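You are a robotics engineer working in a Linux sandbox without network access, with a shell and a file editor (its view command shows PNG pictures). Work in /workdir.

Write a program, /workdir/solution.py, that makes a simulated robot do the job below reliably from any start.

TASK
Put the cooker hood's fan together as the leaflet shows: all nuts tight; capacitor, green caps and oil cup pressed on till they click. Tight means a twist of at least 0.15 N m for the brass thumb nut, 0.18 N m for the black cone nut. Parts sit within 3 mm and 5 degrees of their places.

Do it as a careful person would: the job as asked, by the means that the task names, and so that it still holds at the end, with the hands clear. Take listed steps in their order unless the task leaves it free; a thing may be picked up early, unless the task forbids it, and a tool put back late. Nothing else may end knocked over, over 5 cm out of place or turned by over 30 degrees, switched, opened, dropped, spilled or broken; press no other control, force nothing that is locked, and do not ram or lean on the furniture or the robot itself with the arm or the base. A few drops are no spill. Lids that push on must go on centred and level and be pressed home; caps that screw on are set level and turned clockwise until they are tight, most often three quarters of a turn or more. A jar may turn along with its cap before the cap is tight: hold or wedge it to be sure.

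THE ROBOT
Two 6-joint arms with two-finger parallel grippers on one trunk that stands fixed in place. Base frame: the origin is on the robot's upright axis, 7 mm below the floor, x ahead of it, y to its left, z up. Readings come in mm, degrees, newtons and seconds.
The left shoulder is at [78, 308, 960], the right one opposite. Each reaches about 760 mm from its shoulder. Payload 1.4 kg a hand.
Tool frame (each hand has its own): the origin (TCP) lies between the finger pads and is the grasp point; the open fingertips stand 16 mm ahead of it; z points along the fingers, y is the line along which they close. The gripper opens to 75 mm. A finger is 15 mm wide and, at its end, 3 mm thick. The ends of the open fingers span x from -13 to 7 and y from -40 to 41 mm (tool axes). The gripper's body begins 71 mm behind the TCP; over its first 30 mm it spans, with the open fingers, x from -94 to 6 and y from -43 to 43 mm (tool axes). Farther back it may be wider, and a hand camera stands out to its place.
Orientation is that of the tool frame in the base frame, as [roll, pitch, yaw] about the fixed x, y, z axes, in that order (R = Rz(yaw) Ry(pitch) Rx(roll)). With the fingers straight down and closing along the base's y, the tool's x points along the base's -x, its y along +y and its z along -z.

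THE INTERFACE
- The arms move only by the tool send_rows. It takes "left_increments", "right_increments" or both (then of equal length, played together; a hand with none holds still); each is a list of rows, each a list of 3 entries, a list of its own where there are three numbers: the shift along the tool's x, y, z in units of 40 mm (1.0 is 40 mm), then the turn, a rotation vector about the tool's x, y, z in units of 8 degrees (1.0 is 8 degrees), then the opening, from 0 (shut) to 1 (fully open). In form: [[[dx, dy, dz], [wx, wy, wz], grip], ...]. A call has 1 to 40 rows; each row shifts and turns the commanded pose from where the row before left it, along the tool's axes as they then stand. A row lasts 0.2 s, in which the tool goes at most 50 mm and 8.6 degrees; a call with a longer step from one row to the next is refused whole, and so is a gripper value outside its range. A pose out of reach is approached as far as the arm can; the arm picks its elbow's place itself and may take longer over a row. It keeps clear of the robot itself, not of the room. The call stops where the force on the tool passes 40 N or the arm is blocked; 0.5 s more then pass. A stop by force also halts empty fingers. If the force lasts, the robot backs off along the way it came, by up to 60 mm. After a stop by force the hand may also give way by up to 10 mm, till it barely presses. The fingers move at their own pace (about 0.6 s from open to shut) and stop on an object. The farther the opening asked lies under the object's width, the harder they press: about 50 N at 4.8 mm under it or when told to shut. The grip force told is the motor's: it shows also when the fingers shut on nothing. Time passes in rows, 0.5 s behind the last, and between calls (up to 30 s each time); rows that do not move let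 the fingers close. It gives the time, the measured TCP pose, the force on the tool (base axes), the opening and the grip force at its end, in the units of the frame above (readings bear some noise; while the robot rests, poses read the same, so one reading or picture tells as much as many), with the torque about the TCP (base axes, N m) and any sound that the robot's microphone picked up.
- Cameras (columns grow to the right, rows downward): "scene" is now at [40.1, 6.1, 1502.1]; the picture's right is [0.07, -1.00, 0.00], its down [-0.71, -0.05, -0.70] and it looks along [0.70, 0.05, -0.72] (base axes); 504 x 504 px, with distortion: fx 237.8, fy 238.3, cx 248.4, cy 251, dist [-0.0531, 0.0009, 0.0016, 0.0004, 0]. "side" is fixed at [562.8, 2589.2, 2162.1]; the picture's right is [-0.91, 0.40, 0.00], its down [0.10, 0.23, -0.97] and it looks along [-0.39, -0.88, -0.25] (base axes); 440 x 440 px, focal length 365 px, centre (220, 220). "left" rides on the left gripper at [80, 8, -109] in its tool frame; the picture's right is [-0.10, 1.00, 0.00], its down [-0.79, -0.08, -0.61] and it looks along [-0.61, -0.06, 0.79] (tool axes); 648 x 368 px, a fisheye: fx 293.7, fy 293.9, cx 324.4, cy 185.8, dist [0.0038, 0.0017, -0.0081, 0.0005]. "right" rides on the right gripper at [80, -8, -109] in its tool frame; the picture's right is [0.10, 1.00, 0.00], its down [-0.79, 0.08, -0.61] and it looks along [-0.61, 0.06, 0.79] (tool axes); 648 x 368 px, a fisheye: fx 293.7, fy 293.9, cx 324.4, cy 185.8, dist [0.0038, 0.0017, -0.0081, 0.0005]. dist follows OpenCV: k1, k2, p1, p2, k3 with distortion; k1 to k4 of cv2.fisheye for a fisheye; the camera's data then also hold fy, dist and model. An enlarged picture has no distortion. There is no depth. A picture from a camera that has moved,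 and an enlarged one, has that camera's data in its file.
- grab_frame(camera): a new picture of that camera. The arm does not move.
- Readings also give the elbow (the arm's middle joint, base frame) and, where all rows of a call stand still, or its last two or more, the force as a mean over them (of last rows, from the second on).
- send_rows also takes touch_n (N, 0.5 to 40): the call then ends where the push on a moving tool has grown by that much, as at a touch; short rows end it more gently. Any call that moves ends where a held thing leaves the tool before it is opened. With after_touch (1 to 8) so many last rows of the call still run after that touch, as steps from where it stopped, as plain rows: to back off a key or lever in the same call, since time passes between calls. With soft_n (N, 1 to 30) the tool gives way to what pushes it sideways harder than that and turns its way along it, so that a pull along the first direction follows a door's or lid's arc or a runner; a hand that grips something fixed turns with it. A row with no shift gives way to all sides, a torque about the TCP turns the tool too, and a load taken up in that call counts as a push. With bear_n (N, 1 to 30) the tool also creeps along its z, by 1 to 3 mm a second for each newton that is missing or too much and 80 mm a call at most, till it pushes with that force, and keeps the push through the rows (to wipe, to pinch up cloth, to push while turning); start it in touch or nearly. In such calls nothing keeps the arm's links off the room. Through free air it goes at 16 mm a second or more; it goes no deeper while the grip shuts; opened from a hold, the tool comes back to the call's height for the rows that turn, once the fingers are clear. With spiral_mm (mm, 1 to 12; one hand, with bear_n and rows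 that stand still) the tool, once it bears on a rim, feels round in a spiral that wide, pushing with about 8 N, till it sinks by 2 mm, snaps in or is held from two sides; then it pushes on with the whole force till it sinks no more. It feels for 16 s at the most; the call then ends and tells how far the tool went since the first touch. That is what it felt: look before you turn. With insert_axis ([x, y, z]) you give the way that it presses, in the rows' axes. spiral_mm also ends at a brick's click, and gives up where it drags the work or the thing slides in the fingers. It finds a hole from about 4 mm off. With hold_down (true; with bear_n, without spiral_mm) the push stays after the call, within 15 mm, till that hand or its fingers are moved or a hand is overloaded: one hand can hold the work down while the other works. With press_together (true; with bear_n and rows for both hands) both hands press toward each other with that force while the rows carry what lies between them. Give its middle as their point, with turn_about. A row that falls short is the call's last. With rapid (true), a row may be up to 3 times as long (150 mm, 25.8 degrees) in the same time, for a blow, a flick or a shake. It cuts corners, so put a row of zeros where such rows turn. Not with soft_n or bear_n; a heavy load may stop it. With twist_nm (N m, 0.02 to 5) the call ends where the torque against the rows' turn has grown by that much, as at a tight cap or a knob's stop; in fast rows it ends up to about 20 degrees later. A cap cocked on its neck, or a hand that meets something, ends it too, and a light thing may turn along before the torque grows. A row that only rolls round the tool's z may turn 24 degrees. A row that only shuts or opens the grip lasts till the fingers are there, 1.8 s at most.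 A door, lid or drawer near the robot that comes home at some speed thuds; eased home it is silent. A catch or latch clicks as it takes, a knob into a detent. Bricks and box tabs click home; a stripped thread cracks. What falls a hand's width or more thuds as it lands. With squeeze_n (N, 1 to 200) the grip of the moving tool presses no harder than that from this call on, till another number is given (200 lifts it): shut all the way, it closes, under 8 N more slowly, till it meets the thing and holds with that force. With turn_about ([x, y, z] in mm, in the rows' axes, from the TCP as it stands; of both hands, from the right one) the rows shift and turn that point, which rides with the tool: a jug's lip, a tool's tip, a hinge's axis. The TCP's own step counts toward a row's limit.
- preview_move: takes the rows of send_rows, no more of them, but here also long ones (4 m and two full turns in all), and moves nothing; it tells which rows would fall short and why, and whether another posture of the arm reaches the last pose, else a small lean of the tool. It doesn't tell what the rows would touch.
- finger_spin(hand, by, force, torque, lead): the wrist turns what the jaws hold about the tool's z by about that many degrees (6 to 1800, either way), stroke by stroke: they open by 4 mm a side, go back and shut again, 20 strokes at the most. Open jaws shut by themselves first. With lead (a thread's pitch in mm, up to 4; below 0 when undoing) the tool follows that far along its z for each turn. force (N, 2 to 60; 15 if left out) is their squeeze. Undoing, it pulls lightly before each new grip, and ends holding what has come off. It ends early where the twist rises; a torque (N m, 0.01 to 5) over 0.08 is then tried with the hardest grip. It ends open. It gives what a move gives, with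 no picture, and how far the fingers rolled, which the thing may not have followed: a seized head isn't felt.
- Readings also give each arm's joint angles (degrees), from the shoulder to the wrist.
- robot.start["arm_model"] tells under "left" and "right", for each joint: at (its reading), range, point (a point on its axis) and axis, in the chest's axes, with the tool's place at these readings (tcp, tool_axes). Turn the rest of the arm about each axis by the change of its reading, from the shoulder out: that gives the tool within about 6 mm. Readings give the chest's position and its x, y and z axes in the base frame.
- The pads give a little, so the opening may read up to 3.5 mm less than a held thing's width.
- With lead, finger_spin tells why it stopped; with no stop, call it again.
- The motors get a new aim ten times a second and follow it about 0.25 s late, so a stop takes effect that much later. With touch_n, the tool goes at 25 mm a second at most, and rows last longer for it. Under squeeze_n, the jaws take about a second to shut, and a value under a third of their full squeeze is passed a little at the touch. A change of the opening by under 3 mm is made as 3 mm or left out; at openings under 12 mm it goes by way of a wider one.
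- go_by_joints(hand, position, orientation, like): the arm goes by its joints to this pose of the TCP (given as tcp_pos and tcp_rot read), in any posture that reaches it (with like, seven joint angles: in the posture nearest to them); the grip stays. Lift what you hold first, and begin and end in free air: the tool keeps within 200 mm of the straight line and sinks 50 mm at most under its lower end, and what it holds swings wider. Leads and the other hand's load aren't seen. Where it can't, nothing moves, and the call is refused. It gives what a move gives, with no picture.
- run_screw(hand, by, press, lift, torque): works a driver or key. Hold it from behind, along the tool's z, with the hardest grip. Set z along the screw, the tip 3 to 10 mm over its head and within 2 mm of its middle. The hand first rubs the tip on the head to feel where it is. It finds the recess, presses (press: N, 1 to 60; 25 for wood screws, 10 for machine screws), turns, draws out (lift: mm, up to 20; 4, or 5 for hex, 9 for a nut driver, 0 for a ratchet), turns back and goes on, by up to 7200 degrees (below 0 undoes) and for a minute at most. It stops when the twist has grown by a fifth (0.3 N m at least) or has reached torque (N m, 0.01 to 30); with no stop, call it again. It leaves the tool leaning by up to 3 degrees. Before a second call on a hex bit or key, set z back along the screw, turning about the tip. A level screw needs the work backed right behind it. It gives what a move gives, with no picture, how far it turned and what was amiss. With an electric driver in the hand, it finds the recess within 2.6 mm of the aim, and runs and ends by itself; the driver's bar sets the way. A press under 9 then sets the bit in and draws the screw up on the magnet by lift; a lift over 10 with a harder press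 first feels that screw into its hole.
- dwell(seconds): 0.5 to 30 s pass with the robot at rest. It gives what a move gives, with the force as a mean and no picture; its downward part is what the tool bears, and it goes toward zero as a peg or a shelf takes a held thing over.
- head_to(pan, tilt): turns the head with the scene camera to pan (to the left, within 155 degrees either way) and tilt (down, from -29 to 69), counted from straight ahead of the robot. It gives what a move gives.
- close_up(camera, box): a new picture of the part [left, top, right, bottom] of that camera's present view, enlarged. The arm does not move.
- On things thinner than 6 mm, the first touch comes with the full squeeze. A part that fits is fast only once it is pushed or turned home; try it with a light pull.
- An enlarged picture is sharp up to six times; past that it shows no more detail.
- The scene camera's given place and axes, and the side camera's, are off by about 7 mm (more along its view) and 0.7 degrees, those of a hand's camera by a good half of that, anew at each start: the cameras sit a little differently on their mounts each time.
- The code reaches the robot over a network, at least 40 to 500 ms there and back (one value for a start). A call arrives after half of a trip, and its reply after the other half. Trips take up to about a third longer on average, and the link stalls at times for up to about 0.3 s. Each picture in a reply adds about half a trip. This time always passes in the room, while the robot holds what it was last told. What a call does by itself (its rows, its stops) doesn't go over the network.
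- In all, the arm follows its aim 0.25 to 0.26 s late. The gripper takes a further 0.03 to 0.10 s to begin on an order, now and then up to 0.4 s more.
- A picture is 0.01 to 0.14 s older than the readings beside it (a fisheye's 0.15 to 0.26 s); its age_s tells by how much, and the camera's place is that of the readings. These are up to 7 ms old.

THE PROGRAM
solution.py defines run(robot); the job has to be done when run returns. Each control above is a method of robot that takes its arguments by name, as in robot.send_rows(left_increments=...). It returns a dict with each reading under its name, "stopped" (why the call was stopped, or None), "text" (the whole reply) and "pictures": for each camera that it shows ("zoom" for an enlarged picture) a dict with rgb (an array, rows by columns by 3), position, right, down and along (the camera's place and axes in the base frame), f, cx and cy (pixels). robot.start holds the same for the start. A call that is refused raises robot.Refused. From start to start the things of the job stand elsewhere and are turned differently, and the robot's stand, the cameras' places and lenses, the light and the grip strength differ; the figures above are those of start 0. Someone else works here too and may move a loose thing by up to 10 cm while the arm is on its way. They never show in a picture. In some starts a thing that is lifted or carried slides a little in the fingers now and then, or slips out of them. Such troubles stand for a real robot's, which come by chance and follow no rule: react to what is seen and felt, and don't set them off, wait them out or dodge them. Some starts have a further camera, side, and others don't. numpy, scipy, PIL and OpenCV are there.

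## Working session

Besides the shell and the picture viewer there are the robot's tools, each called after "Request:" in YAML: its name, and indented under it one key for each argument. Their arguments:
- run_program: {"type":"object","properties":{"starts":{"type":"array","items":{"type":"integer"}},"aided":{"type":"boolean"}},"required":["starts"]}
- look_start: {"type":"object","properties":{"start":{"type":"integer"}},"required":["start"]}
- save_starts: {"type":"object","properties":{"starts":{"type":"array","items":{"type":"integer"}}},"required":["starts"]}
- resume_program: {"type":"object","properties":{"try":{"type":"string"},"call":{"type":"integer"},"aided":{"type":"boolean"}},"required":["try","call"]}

Start 0 reads:
clock: 0.0
left_tcp_pos: [292.4, 413.1, 966.4]
left_tcp_rot: [-179.4, -1.0, -179.4]
left_contact_force: [0.0, -0.3, -0.1]
left_wrist_torque: [-0.01, -0.01, -0.02]
left_width: 75.0
left_gripper_force: 0.0
left_joint angles: [-22.5, 6.9, 0.0, 100.6, 73.7, 89.8, -21.8]
left_elbow: [107.9, 320.0, 1221.8]
right_tcp_pos: [300.9, -257.7, 965.8]
right_tcp_rot: [179.9, 0.6, -179.6]
right_contact_force: [-0.1, -0.2, 0.0]
right_wrist_torque: [-0.02, -0.02, -0.03]
right_width: 75.0
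right_gripper_force: 0.0
right_joint angles: [8.5, 3.0, 0.0, 104.6, 71.7, 90.0, 8.0]
right_elbow: [93.1, -295.1, 1224.0]
chest position: [-0.1, -0.0, 960.1]
chest axes: [[1.0, -0.0005, 0.0], [0.0005, 1.0, 0.0], [0.0, 0.0, 1.0]]
head pan, tilt: [4.1, 45.8]
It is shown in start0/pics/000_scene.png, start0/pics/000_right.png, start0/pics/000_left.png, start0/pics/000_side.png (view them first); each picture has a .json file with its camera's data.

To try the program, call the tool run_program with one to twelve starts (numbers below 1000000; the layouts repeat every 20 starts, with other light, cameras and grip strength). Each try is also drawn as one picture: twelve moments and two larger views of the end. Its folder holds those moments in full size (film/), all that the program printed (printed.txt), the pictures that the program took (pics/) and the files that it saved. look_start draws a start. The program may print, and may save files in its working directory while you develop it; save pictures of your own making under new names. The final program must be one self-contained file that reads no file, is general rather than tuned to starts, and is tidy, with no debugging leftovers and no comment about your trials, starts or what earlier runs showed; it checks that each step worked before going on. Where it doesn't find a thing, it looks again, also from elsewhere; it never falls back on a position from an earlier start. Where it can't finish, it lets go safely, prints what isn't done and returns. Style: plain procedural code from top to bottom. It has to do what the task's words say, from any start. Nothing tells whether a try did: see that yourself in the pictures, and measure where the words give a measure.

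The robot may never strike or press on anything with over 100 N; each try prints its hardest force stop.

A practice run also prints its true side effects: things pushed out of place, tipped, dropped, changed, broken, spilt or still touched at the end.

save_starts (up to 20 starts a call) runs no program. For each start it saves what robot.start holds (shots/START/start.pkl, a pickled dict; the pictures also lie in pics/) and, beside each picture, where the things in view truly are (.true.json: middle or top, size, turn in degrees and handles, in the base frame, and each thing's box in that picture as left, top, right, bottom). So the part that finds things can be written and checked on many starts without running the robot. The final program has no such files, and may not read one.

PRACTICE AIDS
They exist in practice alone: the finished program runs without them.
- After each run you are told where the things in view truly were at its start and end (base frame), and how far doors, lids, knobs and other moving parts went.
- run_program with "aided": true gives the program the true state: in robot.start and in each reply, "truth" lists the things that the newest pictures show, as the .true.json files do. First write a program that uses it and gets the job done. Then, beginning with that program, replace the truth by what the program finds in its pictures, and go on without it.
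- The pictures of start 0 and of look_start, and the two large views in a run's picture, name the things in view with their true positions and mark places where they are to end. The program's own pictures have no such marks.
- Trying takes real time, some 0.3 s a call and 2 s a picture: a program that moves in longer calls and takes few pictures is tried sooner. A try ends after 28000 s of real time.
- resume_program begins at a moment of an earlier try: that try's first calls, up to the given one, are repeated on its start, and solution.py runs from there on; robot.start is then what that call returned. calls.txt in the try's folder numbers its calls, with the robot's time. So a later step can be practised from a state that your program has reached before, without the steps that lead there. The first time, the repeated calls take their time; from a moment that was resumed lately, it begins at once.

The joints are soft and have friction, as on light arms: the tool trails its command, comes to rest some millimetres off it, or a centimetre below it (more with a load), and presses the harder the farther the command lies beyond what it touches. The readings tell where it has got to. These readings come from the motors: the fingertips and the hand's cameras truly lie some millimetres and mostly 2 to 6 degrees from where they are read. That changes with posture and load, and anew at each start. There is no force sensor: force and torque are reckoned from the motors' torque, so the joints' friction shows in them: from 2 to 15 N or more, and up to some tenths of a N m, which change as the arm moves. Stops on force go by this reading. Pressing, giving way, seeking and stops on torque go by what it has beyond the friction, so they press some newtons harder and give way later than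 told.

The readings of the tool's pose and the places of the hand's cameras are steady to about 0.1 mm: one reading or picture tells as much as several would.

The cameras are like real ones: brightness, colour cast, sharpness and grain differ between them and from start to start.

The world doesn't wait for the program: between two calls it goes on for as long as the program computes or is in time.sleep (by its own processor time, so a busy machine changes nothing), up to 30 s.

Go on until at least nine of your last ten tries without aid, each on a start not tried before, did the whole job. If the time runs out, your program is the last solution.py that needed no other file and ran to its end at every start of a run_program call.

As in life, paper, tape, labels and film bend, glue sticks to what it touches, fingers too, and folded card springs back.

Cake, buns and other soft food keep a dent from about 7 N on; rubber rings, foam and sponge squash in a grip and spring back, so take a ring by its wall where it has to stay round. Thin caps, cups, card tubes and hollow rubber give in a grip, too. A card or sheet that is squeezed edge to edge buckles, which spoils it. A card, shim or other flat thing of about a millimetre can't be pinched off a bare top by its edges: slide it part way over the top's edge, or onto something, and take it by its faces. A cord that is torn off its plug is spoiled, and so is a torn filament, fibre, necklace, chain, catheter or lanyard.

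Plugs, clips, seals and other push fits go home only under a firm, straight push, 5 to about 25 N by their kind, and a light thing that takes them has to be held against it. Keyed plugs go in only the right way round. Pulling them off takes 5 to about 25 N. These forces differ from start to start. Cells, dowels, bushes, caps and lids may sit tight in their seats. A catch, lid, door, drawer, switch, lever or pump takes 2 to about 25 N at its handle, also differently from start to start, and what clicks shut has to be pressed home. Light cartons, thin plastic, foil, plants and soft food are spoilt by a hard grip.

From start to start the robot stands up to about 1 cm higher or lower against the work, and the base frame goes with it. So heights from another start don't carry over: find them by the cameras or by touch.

```bash
cd /workdir; ls -laR . | head -50; cat start0/pics/*.json; nproc; free -g; python3 -c "import cv2, scipy, numpy; print(cv2.__version__, scipy.__version__, numpy.__version__)"
```

```text
.:
total 16
drwxr-xr-x  4 agent agent 4096 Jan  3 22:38 .
drwxr-xr-x 22 root  root  4096 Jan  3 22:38 ..
drwxr-xr-x  2 agent agent 4096 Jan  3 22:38 pics
drwxr-xr-x  3 agent agent 4096 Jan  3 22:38 start0

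./pics:
total 8
drwxr-xr-x 2 agent agent 4096 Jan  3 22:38 .
drwxr-xr-x 4 agent agent 4096 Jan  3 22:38 ..

./start0:
total 12
drwxr-xr-x 3 agent agent 4096 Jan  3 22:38 .
drwxr-xr-x 4 agent agent 4096 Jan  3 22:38 ..
drwxr-xr-x 2 agent agent 4096 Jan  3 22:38 pics

./start0/pics:
total 1308
drwxr-xr-x 2 agent agent   4096 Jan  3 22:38 .
drwxr-xr-x 3 agent agent   4096 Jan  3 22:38 ..
-rw-r--r-- 1 agent agent    272 Jan  1  1970 000_left.json
-rw-r--r-- 1 agent agent 367801 Jan  1  1970 000_left.png
-rw-r--r-- 1 agent agent    272 Jan  1  1970 000_right.json
-rw-r--r-- 1 agent agent 320206 Jan  1  1970 000_right.png
-rw-r--r-- 1 agent agent    269 Jan  1  1970 000_scene.json
-rw-r--r-- 1 agent agent 331203 Jan  1  1970 000_scene.png
-rw-r--r-- 1 agent agent    197 Jan  1  1970 000_side.json
-rw-r--r-- 1 agent agent 289329 Jan  1  1970 000_side.png
{"position": [213.6, 419.8, 1078.0], "right": [0.0857, 0.9962, -0.012], "down": [0.799, -0.0616, 0.5982], "along": [0.5952, -0.0608, -0.8012], "f": 293.7, "cx": 324.4, "cy": 185.8, "fy": 293.9, "dist": [0.0038, 0.0017, -0.0081, 0.0005], "model": "fisheye", "age_s": 0.224}{"position": [220.5, -266.4, 1075.1], "right": [-0.1055, 0.9944, 0.0006], "down": [0.781, 0.0825, 0.6191], "along": [0.6156, 0.0658, -0.7854], "f": 293.7, "cx": 324.4, "cy": 185.8, "fy": 293.9, "dist": [0.0038, 0.0017, -0.0081, 0.0005], "model": "fisheye", "age_s": 0.184}{"position": [40.1, 6.1, 1502.1], "right": [0.0703, -0.9975, 0.0], "down": [-0.7146, -0.0503, -0.6977], "along": [0.696, 0.049, -0.7164], "f": 237.8, "cx": 248.4, "cy": 251.0, "fy": 238.3, "dist": [-0.0531, 0.0009, 0.0016, 0.0004, 0], "model": "radial", "age_s": 0.111}{"position": [562.8, 2589.2, 2162.1], "right": [-0.9145, 0.4045, 0.0], "down": [0.1027, 0.2322, -0.9672], "along": [-0.3913, -0.8846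, -0.2539], "f": 365.3, "cx": 220.0, "cy": 220.0, "age_s": 0.106}2
               total        used        free      shared  buff/cache   available
Mem:               3           0           3           0           0           3
Swap:              0           0           0
4.12.0 1.16.1 2.3.5
```

View /workdir/start0/pics/000_scene.png

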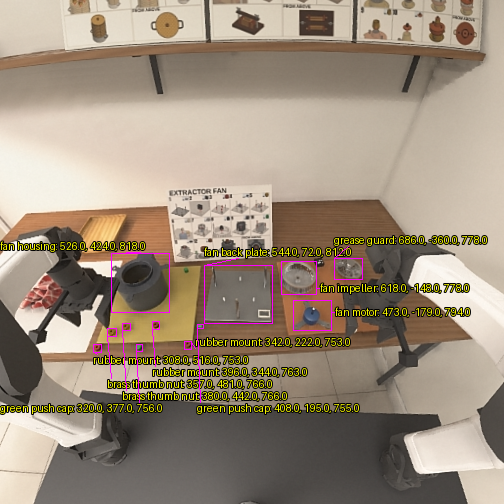

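View /workdir/start0/pics/000_right.png

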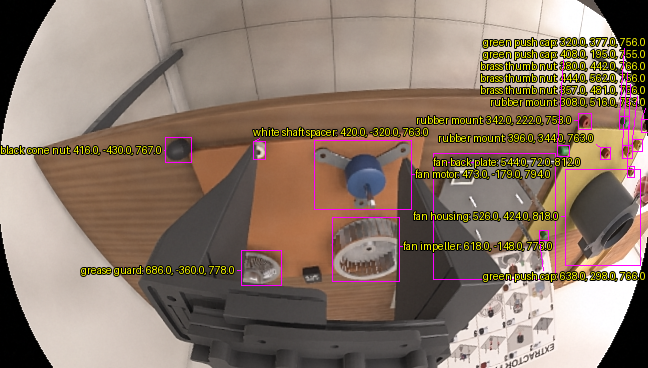

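View /workdir/start0/pics/000_left.png

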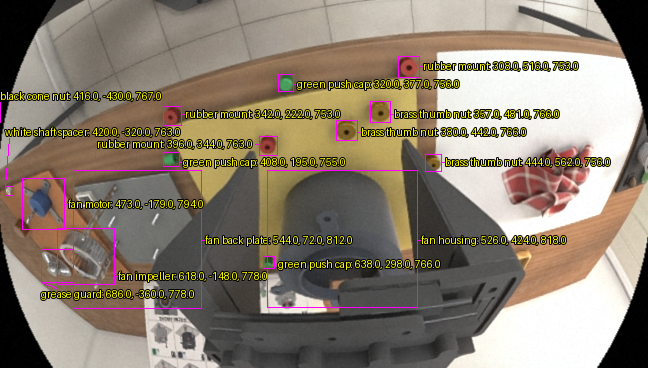

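View /workdir/start0/pics/000_side.png

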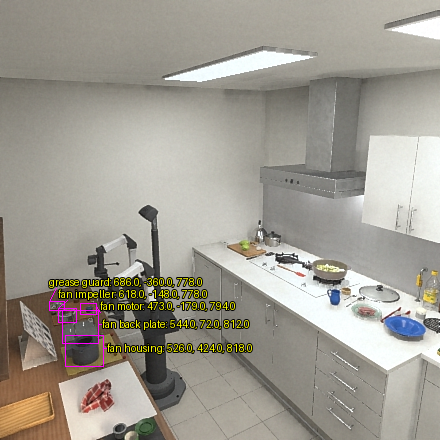

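Request:
save_starts:
  starts: [0,1,2,3,4,5,6,7,8,9,10,11,12,13,14,15,16,17,18,19]

```text
shots/0: start.pkl, pics/000_scene.true.json, pics/000_right.true.json, pics/000_left.true.json, pics/000_side.true.json
shots/1: start.pkl, pics/000_scene.true.json, pics/000_right.true.json, pics/000_left.true.json, pics/000_side.true.json
shots/2: start.pkl, pics/000_scene.true.json, pics/000_right.true.json, pics/000_left.true.json, pics/000_side.true.json
shots/3: start.pkl, pics/000_scene.true.json, pics/000_right.true.json, pics/000_left.true.json, pics/000_side.true.json
shots/4: start.pkl, pics/000_scene.true.json, pics/000_right.true.json, pics/000_left.true.json, pics/000_side.true.json
shots/5: start.pkl, pics/000_scene.true.json, pics/000_right.true.json, pics/000_left.true.json, pics/000_side.true.json
shots/6: start.pkl, pics/000_scene.true.json, pics/000_right.true.json, pics/000_left.true.json, pics/000_side.true.json
shots/7: start.pkl, pics/000_scene.true.json, pics/000_right.true.json, pics/000_left.true.json, pics/000_side.true.json
shots/8: start.pkl, pics/000_scene.true.json, pics/000_right.true.json, pics/000_left.true.json, pics/000_side.true.json
shots/9: start.pkl, pics/000_scene.true.json, pics/000_right.true.json, pics/000_left.true.json, pics/000_side.true.json
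shots/10: start.pkl, pics/000_scene.true.json, pics/000_right.true.json, pics/000_left.true.json, pics/000_side.true.json
shots/11: start.pkl, pics/000_scene.true.json, pics/000_right.true.json, pics/000_left.true.json, pics/000_side.true.json
shots/12: start.pkl, pics/000_scene.true.json, pics/000_right.true.json, pics/000_left.true.json, pics/000_side.true.json
shots/13: start.pkl, pics/000_scene.true.json, pics/000_right.true.json, pics/000_left.true.json, pics/000_side.true.json
shots/14: start.pkl, pics/000_scene.true.json, pics/000_right.true.json, pics/000_left.true.json, pics/000_side.true.json
shots/15: start.pkl, pics/000_scene.true.json, pics/000_right.true.json, pics/000_left.true.json, pics/000_side.true.json
shots/16: start.pkl, pics/000_scene.true.json, pics/000_right.true.json, pics/000_left.true.json, pics/000_side.true.json
shots/17: start.pkl, pics/000_scene.true.json, pics/000_right.true.json, pics/000_left.true.json, pics/000_side.true.json
shots/18: start.pkl, pics/000_scene.true.json, pics/000_right.true.json, pics/000_left.true.json, pics/000_side.true.json
shots/19: start.pkl, pics/000_scene.true.json, pics/000_right.true.json, pics/000_left.true.json, pics/000_side.true.json
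```

```bash
cd /workdir; cat > solution.py <<'EOF'
import numpy as np
def run(robot):
    s = robot.start
    for k, v in s.items():
        if k != 'pictures':
            print(k, ':', v)
    r = robot.close_up(camera='scene', box=[160, 170, 280, 290])
    print(r['text'])
    print({k: (v if k != 'rgb' else v.shape) for k, v in r['pictures']['zoom'].items()})
    for box in ([165,180,225,240],[215,180,275,240],[165,215,225,275],[215,215,275,275],[195,250,285,340],[275,245,375,345],[100,245,200,345]):
        r = robot.close_up(camera='scene', box=box)
EOF
```

```text
(no output)
```

Request:
run_program:
  starts: [0]
  aided: true

```text
start 0: the program ran to its end; ended at 3 s after 8 calls; force stops 0; side effects: none; picture: runs/002_start0/film.png
truly, at the start (base frame, mm): fan back plate middle [544.0, 72.0, 812.0], turned -88.0 degrees; fan motor middle [473.0, -179.0, 794.0], turned -84.0 degrees; rubber mount middle [342.0, 222.0, 753.0], turned -1.0 degrees; rubber mount middle [308.0, 516.0, 753.0], turned 102.0 degrees; rubber mount middle [396.0, 344.0, 763.0], turned 98.0 degrees; white shaft spacer middle [420.0, -320.0, 763.0], turned -28.0 degrees; fan impeller middle [618.0, -148.0, 778.0], turned 107.0 degrees; fan housing middle [526.0, 424.0, 818.0], turned -84.0 degrees; grease guard middle [686.0, -360.0, 778.0], turned -135.0 degrees; brass thumb nut middle [357.0, 481.0, 766.0], turned -172.0 degrees; brass thumb nut middle [444.0, 562.0, 756.0], turned -107.0 degrees; brass thumb nut middle [380.0, 442.0, 766.0], turned 92.0 degrees; black cone nut middle [416.0, -430.0, 767.0], turned -109.0 degrees; green push cap middle [408.0, 195.0, 755.0], turned 5.0 degrees; green push cap middle [638.0, 298.0, 766.0],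 turned -145.0 degrees; green push cap middle [320.0, 377.0, 756.0], turned 121.0 degrees
truly, at the end (base frame, mm): fan back plate middle [544.0, 72.0, 812.0], turned -88.0 degrees; fan motor middle [473.0, -179.0, 794.0], turned -84.0 degrees; rubber mount middle [342.0, 222.0, 753.0], turned -1.0 degrees; rubber mount middle [308.0, 516.0, 753.0], turned 102.0 degrees; rubber mount middle [396.0, 344.0, 763.0], turned 98.0 degrees; white shaft spacer middle [420.0, -320.0, 763.0], turned -28.0 degrees; fan impeller middle [618.0, -148.0, 778.0], turned 107.0 degrees; fan housing middle [526.0, 424.0, 818.0], turned -84.0 degrees; grease guard middle [686.0, -360.0, 778.0], turned -135.0 degrees; brass thumb nut middle [357.0, 481.0, 766.0], turned -172.0 degrees; brass thumb nut middle [444.0, 562.0, 756.0], turned -107.0 degrees; brass thumb nut middle [380.0, 442.0, 766.0], turned 92.0 degrees; black cone nut middle [416.0, -430.0, 767.0], turned -109.0 degrees; green push cap middle [408.0, 195.0, 755.0], turned 5.0 degrees; green push cap middle [638.0, 298.0, 766.0], turned -145.0 degrees; green push cap middle [320.0, 377.0, 756.0], turned 121.0 degrees
aw': -107.0, 'tilt': 0, 'foot_top_z': [747.0, 765.0]}, {'name': 'brass thumb nut', 'centre': [380.0, 442.0, 766.0], 'size': [23.0, 23.0, 18.0], 'yaw': 92.0, 'tilt': 0, 'foot_top_z': [757.0, 775.0]}, {'name': 'black cone nut', 'centre': [416.0, -430.0, 767.0], 'size': [28.0, 28.0, 30.0], 'yaw': -109.0, 'tilt': 28, 'foot_top_z': [745.0, 788.0]}, {'name': 'green push cap', 'centre': [408.0, 195.0, 755.0], 'size': [16.0, 16.0, 18.0], 'yaw': 5.0, 'tilt': 90, 'foot_top_z': [745.0, 765.0]}, {'name': 'green push cap', 'centre': [638.0, 298.0, 766.0], 'size': [16.0, 16.0, 18.0], 'yaw': -145.0, 'tilt': 0, 'foot_top_z':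 [757.0, 775.0]}, {'name': 'green push cap', 'centre': [320.0, 377.0, 756.0], 'size': [16.0, 16.0, 18.0], 'yaw': 121.0, 'tilt': 0, 'foot_top_z': [747.0, 765.0]}]
arm_model : {'left': {'at': [-22.45, 6.88, 0.0, 100.56, 73.67, 89.83, -21.78], 'range': [[-148.0, 173.0], [-88.0, 118.0], [0.0, 0.0], [2.0, 175.0], [-88.0, 88.0], [2.0, 178.0], [-118.0, 118.0]], 'point': [[60.0, 300.0, -40.9], [78.5, 307.6, 0.0], [78.5, 307.6, 0.0], [107.7, 319.7, 262.1], [340.4, 415.8, 245.9], [375.5, 430.4, 171.1], [338.4, 414.9, 136.6]], 'axis': [[0.0, 0.0, -1.0], [-0.3819, 0.9242, 0.0], [0.0, 0.0, 0.0], [-0.3819, 0.9242, 0.0], [-0.3819, 0.9242, 0.0], [0.924, 0.3818, -0.0194], [0.0168, 0.0102, 0.9998]], 'slides': [False, False, False, False, False, False, False], 'tcp': [292.3, 413.1, 6.4], 'tool_axes': [[-0.9998, -0.0116, 0.0169], [-0.0118, 0.9999, -0.01], [-0.0168, -0.0102, -0.9998]]}, 'right': {'at': [8.5, 3.03, 0.0, 104.63, 71.74, 89.99, 8.02], 'range': [[-148.0, 173.0], [-88.0, 118.0], [0.0, 0.0], [2.0, 175.0], [-88.0, 88.0], [2.0, 178.0], [-118.0, 118.0]], 'point': [[60.0, -300.0, -40.9], [79.8, -297.0, 0.0], [79.8, -297.0, 0.0], [93.6, -295.0, 263.6], [342.5, -257.8, 246.5], [382.3, -251.8, 172.9], [343.6, -257.6, 137.2]], 'axis': [[0.0, 0.0, 1.0], [-0.1478, 0.989, 0.0], [0.0, 0.0, 0.0], [-0.1478, 0.989, 0.0], [-0.1478, 0.989, 0.0], [-0.989, -0.1478, -0.0104], [0.0102, 0.0017, -0.9999]], 'slides': [False, False, False, False, False, False, False], 'tcp': [300.9, -257.8, 5.7], 'tool_axes': [[-0.9999, -0.0083, -0.0102], [-0.0083, 1.0, 0.0016], [0.0102, 0.0017, -0.9999]]}}
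4.14 times; it has an f, cx and cy of its own
{'position': array([  40.1,    6.1, 1502.1]), 'right': array([ 0.0708, -0.9975,  0.    ]), 'down': array([-0.7146, -0.0507, -0.6977]), 'along': array([ 0.696 ,  0.0494, -0.7164]), 'f': 985.4, 'cx': 371.8, 'cy': 341.0, 'age_s': 0.114, 'rgb': (504, 504, 3)}
```

```bash
cd /workdir; ls -R runs | head -60; cat runs/002_start0/printed.txt | cut -c1-4000; cat runs/002_start0/calls.txt; cat shots/0/pics/000_scene.true.json
```

```text
runs:
002_start0

runs/002_start0:
calls.txt
film
film.png
pics
printed.txt
solution.py

runs/002_start0/film:
00_0s.png
01_0s.png
02_0s.png
03_0s.png
04_0s.png
05_0s.png
06_3s.png
07_3s.png
08_3s.png
09_3s.png
10_3s.png
11_3s.png

runs/002_start0/pics:
000_left.json
000_left.png
000_right.json
000_right.png
000_scene.json
000_scene.png
000_side.json
000_side.png
001_zoom.json
001_zoom.png
002_zoom.json
002_zoom.png
003_zoom.json
003_zoom.png
004_zoom.json
004_zoom.png
005_zoom.json
005_zoom.png
006_zoom.json
006_zoom.png
007_zoom.json
007_zoom.png
008_zoom.json
008_zoom.png
stopped : None
text : clock: 0.0
left_tcp_pos: [292.4, 413.1, 966.4]
left_tcp_rot: [-179.4, -1.0, -179.4]
left_contact_force: [0.0, -0.3, -0.1]
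left_wrist_torque: [-0.01, -0.01, -0.02]
left_width: 75.0
left_gripper_force: 0.0
left_joint angles: [-22.5, 6.9, 0.0, 100.6, 73.7, 89.8, -21.8]
left_elbow: [107.9, 320.0, 1221.8]
right_tcp_pos: [300.9, -257.7, 965.8]
right_tcp_rot: [179.9, 0.6, -179.6]
right_contact_force: [-0.1, -0.2, 0.0]
right_wrist_torque: [-0.02, -0.02, -0.03]
right_width: 75.0
right_gripper_force: 0.0
right_joint angles: [8.5, 3.0, 0.0, 104.6, 71.7, 90.0, 8.0]
right_elbow: [93.1, -295.1, 1224.0]
chest position: [-0.1, -0.0, 960.1]
chest axes: [[1.0, -0.0005, 0.0], [0.0005, 1.0, 0.0], [0.0, 0.0, 1.0]]
head pan, tilt: [4.1, 45.8]
clock : 0.0
left_tcp_pos : [292.4, 413.1, 966.4]
left_tcp_rot : [-179.4, -1.0, -179.4]
left_contact_force : [0.0, -0.3, -0.1]
left_wrist_torque : [-0.01, -0.01, -0.02]
left_width : 75.0
left_gripper_force : 0.0
left_joint angles : [-22.5, 6.9, 0.0, 100.6, 73.7, 89.8, -21.8]
left_elbow : [107.9, 320.0, 1221.8]
right_tcp_pos : [300.9, -257.7, 965.8]
right_tcp_rot : [179.9, 0.6, -179.6]
right_contact_force : [-0.1, -0.2, 0.0]
right_wrist_torque : [-0.02, -0.02, -0.03]
right_width : 75.0
right_gripper_force : 0.0
right_joint angles : [8.5, 3.0, 0.0, 104.6, 71.7, 90.0, 8.0]
right_elbow : [93.1, -295.1, 1224.0]
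chest position : [-0.1, -0.0, 960.1]
chest axes : [[1.0, -0.0005, 0.0], [0.0005, 1.0, 0.0], [0.0, 0.0, 1.0]]
head pan, tilt : [4.1, 45.8]
truth : [{'name': 'fan back plate', 'centre': [544.0, 72.0, 812.0], 'size': [232.0, 222.0, 130.0], 'yaw': -88.0, 'tilt': 0, 'foot_top_z': [747.0, 877.0]}, {'name': 'fan motor', 'centre': [473.0, -179.0, 794.0], 'size': [129.0, 115.0, 73.0], 'yaw': -84.0, 'tilt': 0, 'foot_top_z': [757.0, 830.0]}, {'name': 'rubber mount', 'centre': [342.0, 222.0, 753.0], 'size': [20.0, 20.0, 12.0], 'yaw': -1.0, 'tilt': 0, 'foot_top_z': [747.0, 759.0]}, {'name': 'rubber mount', 'centre': [308.0, 516.0, 753.0], 'size': [20.0, 20.0, 12.0], 'yaw': 102.0, 'tilt': 0, 'foot_top_z': [747.0, 759.0]}, {'name': 'rubber mount', 'centre': [396.0, 344.0, 763.0], 'size': [20.0, 20.0, 12.0], 'yaw': 98.0, 'tilt': 0, 'foot_top_z': [757.0, 769.0]}, {'name': 'white shaft spacer', 'centre': [420.0, -320.0, 763.0], 'size': [18.0, 18.0, 12.0], 'yaw': -28.0, 'tilt': 0, 'foot_top_z': [757.0, 769.0]}, {'name': 'fan impeller', 'centre': [618.0, -148.0, 778.0], 'size': [128.0, 128.0, 42.0], 'yaw': 107.0, 'tilt': 0, 'foot_top_z': [757.0, 799.0]}, {'name': 'fan housing', 'centre': [526.0, 424.0, 818.0], 'size': [209.0, 219.0, 122.0], 'yaw': -84.0, 'tilt': 0, 'foot_top_z': [757.0, 879.0]}, {'name': 'grease guard', 'centre': [686.0, -360.0, 778.0], 'size': [110.0, 110.0, 42.0], 'yaw': -135.0, 'tilt': 0, 'foot_top_z': [757.0, 799.0]}, {'name': 'brass thumb nut', 'centre': [357.0, 481.0, 766.0], 'size': [23.0, 23.0, 18.0], 'yaw': -172.0, 'tilt': 0, 'foot_top_z': [757.0, 775.0]}, {'name': 'brass thumb nut', 'centre': [444.0, 562.0, 756.0], 'size': [23.0, 23.0, 18.0], 'yaw': -107.0, 'tilt': 0, 'foot_top_z': [747.0, 765.0]}, {'name': 'brass thumb nut', 'centre': [380.0, 442.0, 766.0], 'size':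 [23.0, 23.0, 18.0], 'yaw': 92.0, 'tilt': 0, 'foot_top_z': [757.0, 775.0]}, {'name': 'black cone nut', 'centre': [416.0, -430.0, 767.0], 'size': [28.0, 28.0, 30.0], 'yaw': -109.0, 'tilt': 28, 'foot_top_z': [745.0, 788.0]}, {'name': 'green push cap', 'centre': [408.0, 195.0, 755.0], 'size': [16.0, 16.0, 18.0], 'yaw': 5.0, 'tilt': 90, 'foot_top_z': [745.0, 765.0]}, {'name': 'green push cap', 'centre': [638.0, 298.0, 766.0], 'size': [16.0, 16.0, 18.0], 'yaw': -145.0, 'tilt': 0, 'foot_top_z': [757.0, 775.0]}, {'name': 'green push cap', 'centre': [320.0, 377.0, 756.0], 'size': [16.0, 16.0, 18.0], 'yaw': 121.0, 'tilt': 0, 'foot_top_z': [747.0, 765.0]}]
arm_model : {'left': {'at': [-22.45, 6.88, 0.0, 100.56, 73.67, 89.83, -21.78], 'range': [[-148.0, 173.0], [-88.0, 118.0], [0.0, 0.0], [2.0, 175.0], [-88.0, 88.0], [2.0, 178.0], [-118.0, 118.0]], 'point': [[60.0, 300.0, -40.9], [78.5, 307.6, 0.0], [78.5, 307.6, 0.0], [107.7, 319.7, 262.1], [340.4, 415.8, 245.9], [375.5, 430.4, 171.1], [338.4, 414.9, 136.6]], 'axis': [[0.0, 0.0, -1.0], [-0.3819, 0.9242, 0.0], [0.0, 0.0, 0.0], [-0.3819, 0.9242, 0.0], [-0.3819, 0.9242, 0.0], [0.924, 0.3818, -0.0194], [0.0168, 0.0102, 0.9998]], 'slides': [False, False, False, False, False, False, False], 'tcp': [292.3, 413.1, 6.4], 'tool_axes': [[-0.9998, -0.0116, 0.0169], [-0.0118, 0.9999, -0.01], [-0.0168, -0.0102, -0.9998]]}, 'right': {'at': [8.5, 3.03, 0.0, 104.63, 71.74, 89.99, 8.02], 'range': [[-148.0, 173.0], [-88.0, 118.0], [0.0, 0.0], [2.0, 175.0], [-88.0, 88.0], [2.0, 178.0], [-118.0, 118.0]], 'point': [[60.0, -300.0, -40.9], [79.8, -297.0, 0.0], [79.8, -297.0, 0.0], [93.6, -295.0, 263.6], [342.5, -257.8, 246.5], [382.3, -251.8, 172.9], [343.6, -257.6, 137.2]], 'axis': [[0.0, 0.0, 1.0], [-0.1478, 0.989, 0.0], [0.0, 0.0, 0.0], [-0.1478, 0.989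, 0.0], [-0.1478, 0.989, 0.0], [-0.989, -0.1478, -0.0104], [0.0102, 0.0017, -0.9999]], 'slides': [False, False, False, False, False, False, False], 'tcp': [300.9, -257.8, 5.7], 'tool_axes': [[-0.9999, -0.0083, -0.0102], [-0.0083, 1.0, 0.0016], [0.0102, 0.0017, -0.9999]]}}
4.14 times; it has an f, cx and cy of its own
{'position': array([  40.1,    6.1, 1502.1]), 'right': array([ 0.0708, -0.9975,  0.    ]), 'down': array([-0.7146, -0.0507, -0.6977]), 'along': array([ 0.696 ,  0.0494, -0.7164]), 'f': 985.4, 'cx': 371.8, 'cy': 341.0, 'age_s': 0.114, 'rgb': (504, 504, 3)}
1 0.2 s close_up
2 0.6 s close_up
3 1.0 s close_up
4 1.4 s close_up
5 1.9 s close_up
6 2.2 s close_up
7 2.6 s close_up
8 3.0 s close_up
{"time_s": 0.0, "things": [{"name": "fan back plate", "centre": [544.0, 72.0, 812.0], "size": [232.0, 222.0, 130.0], "yaw": -88.0, "tilt": 0, "foot_top_z": [747.0, 877.0], "box": [204, 265, 272, 323]}, {"name": "fan motor", "centre": [473.0, -179.0, 794.0], "size": [129.0, 115.0, 73.0], "yaw": -84.0, "tilt": 0, "foot_top_z": [757.0, 830.0], "box": [293, 300, 331, 330]}, {"name": "rubber mount", "centre": [342.0, 222.0, 753.0], "size": [20.0, 20.0, 12.0], "yaw": -1.0, "tilt": 0, "foot_top_z": [747.0, 759.0], "box": [184, 341, 191, 349]}, {"name": "rubber mount", "centre": [308.0, 516.0, 753.0], "size": [20.0, 20.0, 12.0], "yaw": 102.0, "tilt": 0, "foot_top_z": [747.0, 759.0], "box": [93, 344, 101, 352]}, {"name": "rubber mount", "centre": [396.0, 344.0, 763.0], "size": [20.0, 20.0, 12.0], "yaw": 98.0, "tilt": 0, "foot_top_z": [757.0, 769.0], "box": [152, 321, 159, 329]}, {"name": "white shaft spacer", "centre": [420.0, -320.0, 763.0], "size": [18.0, 18.0, 12.0], "yaw": -28.0, "tilt": 0, "foot_top_z": [757.0, 769.0]}, {"name": "fan impeller", "centre": [618.0, -148.0, 778.0],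 "size": [128.0, 128.0, 42.0], "yaw": 107.0, "tilt": 0, "foot_top_z": [757.0, 799.0], "box": [281, 261, 316, 294]}, {"name": "fan housing", "centre": [526.0, 424.0, 818.0], "size": [209.0, 219.0, 122.0], "yaw": -84.0, "tilt": 0, "foot_top_z": [757.0, 879.0], "box": [111, 253, 169, 312]}, {"name": "grease guard", "centre": [686.0, -360.0, 778.0], "size": [110.0, 110.0, 42.0], "yaw": -135.0, "tilt": 0, "foot_top_z": [757.0, 799.0], "box": [334, 258, 362, 279]}, {"name": "brass thumb nut", "centre": [357.0, 481.0, 766.0], "size": [23.0, 23.0, 18.0], "yaw": -172.0, "tilt": 0, "foot_top_z": [757.0, 775.0], "box": [107, 328, 116, 336]}, {"name": "brass thumb nut", "centre": [444.0, 562.0, 756.0], "size": [23.0, 23.0, 18.0], "yaw": -107.0, "tilt": 0, "foot_top_z": [747.0, 765.0]}, {"name": "brass thumb nut", "centre": [380.0, 442.0, 766.0], "size": [23.0, 23.0, 18.0], "yaw": 92.0, "tilt": 0, "foot_top_z": [757.0, 775.0], "box": [122, 323, 130, 330]}, {"name": "black cone nut", "centre": [416.0, -430.0, 767.0], "size": [28.0, 28.0, 30.0], "yaw": -109.0, "tilt": 28, "foot_top_z": [745.0, 788.0]}, {"name": "green push cap", "centre": [408.0, 195.0, 755.0], "size": [16.0, 16.0, 18.0], "yaw": 5.0, "tilt": 90, "foot_top_z": [745.0, 765.0], "box": [197, 324, 203, 328]}, {"name": "green push cap", "centre": [638.0, 298.0, 766.0], "size": [16.0, 16.0, 18.0], "yaw": -145.0, "tilt": 0, "foot_top_z": [757.0, 775.0]}, {"name": "green push cap", "centre": [320.0, 377.0, 756.0], "size": [16.0, 16.0, 18.0], "yaw": 121.0, "tilt": 0, "foot_top_z": [747.0, 765.0], "box": [136, 344, 142, 351]}]}
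```

```bash
cd /workdir; mkdir -p tools tmp; cat > tools/mont.py <<'EOF'
import sys, cv2, numpy as np
def mont(files, out, cols=2, scale=1.0):
    ims=[cv2.imread(f) if isinstance(f,str) else f for f in files]
    h=max(i.shape[0] for i in ims); w=max(i.shape[1] for i in ims)
    rows=(len(ims)+cols-1)//cols
    M=np.zeros((rows*h,cols*w,3),np.uint8)
    for k,i in enumerate(ims):
        M[(k//cols)*h:(k//cols)*h+i.shape[0],(k%cols)*w:(k%cols)*w+i.shape[1]]=i
    if scale!=1: M=cv2.resize(M,None,fx=scale,fy=scale,interpolation=cv2.INTER_CUBIC if scale>1 else cv2.INTER_AREA)
    cv2.imwrite(out,M)
if __name__=='__main__':
    mont(sys.argv[4:],sys.argv[1],int(sys.argv[2]),float(sys.argv[3]))
EOF
cd runs/002_start0/pics; python3 /workdir/tools/mont.py /workdir/tmp/a.png 2 1.5 002_zoom.png 003_zoom.png 004_zoom.png 005_zoom.png;  python3 /workdir/tools/mont.py /workdir/tmp/b.png 2 1.3 001_zoom.png 006_zoom.png 007_zoom.png 008_zoom.png
```

```text
(no output)
```

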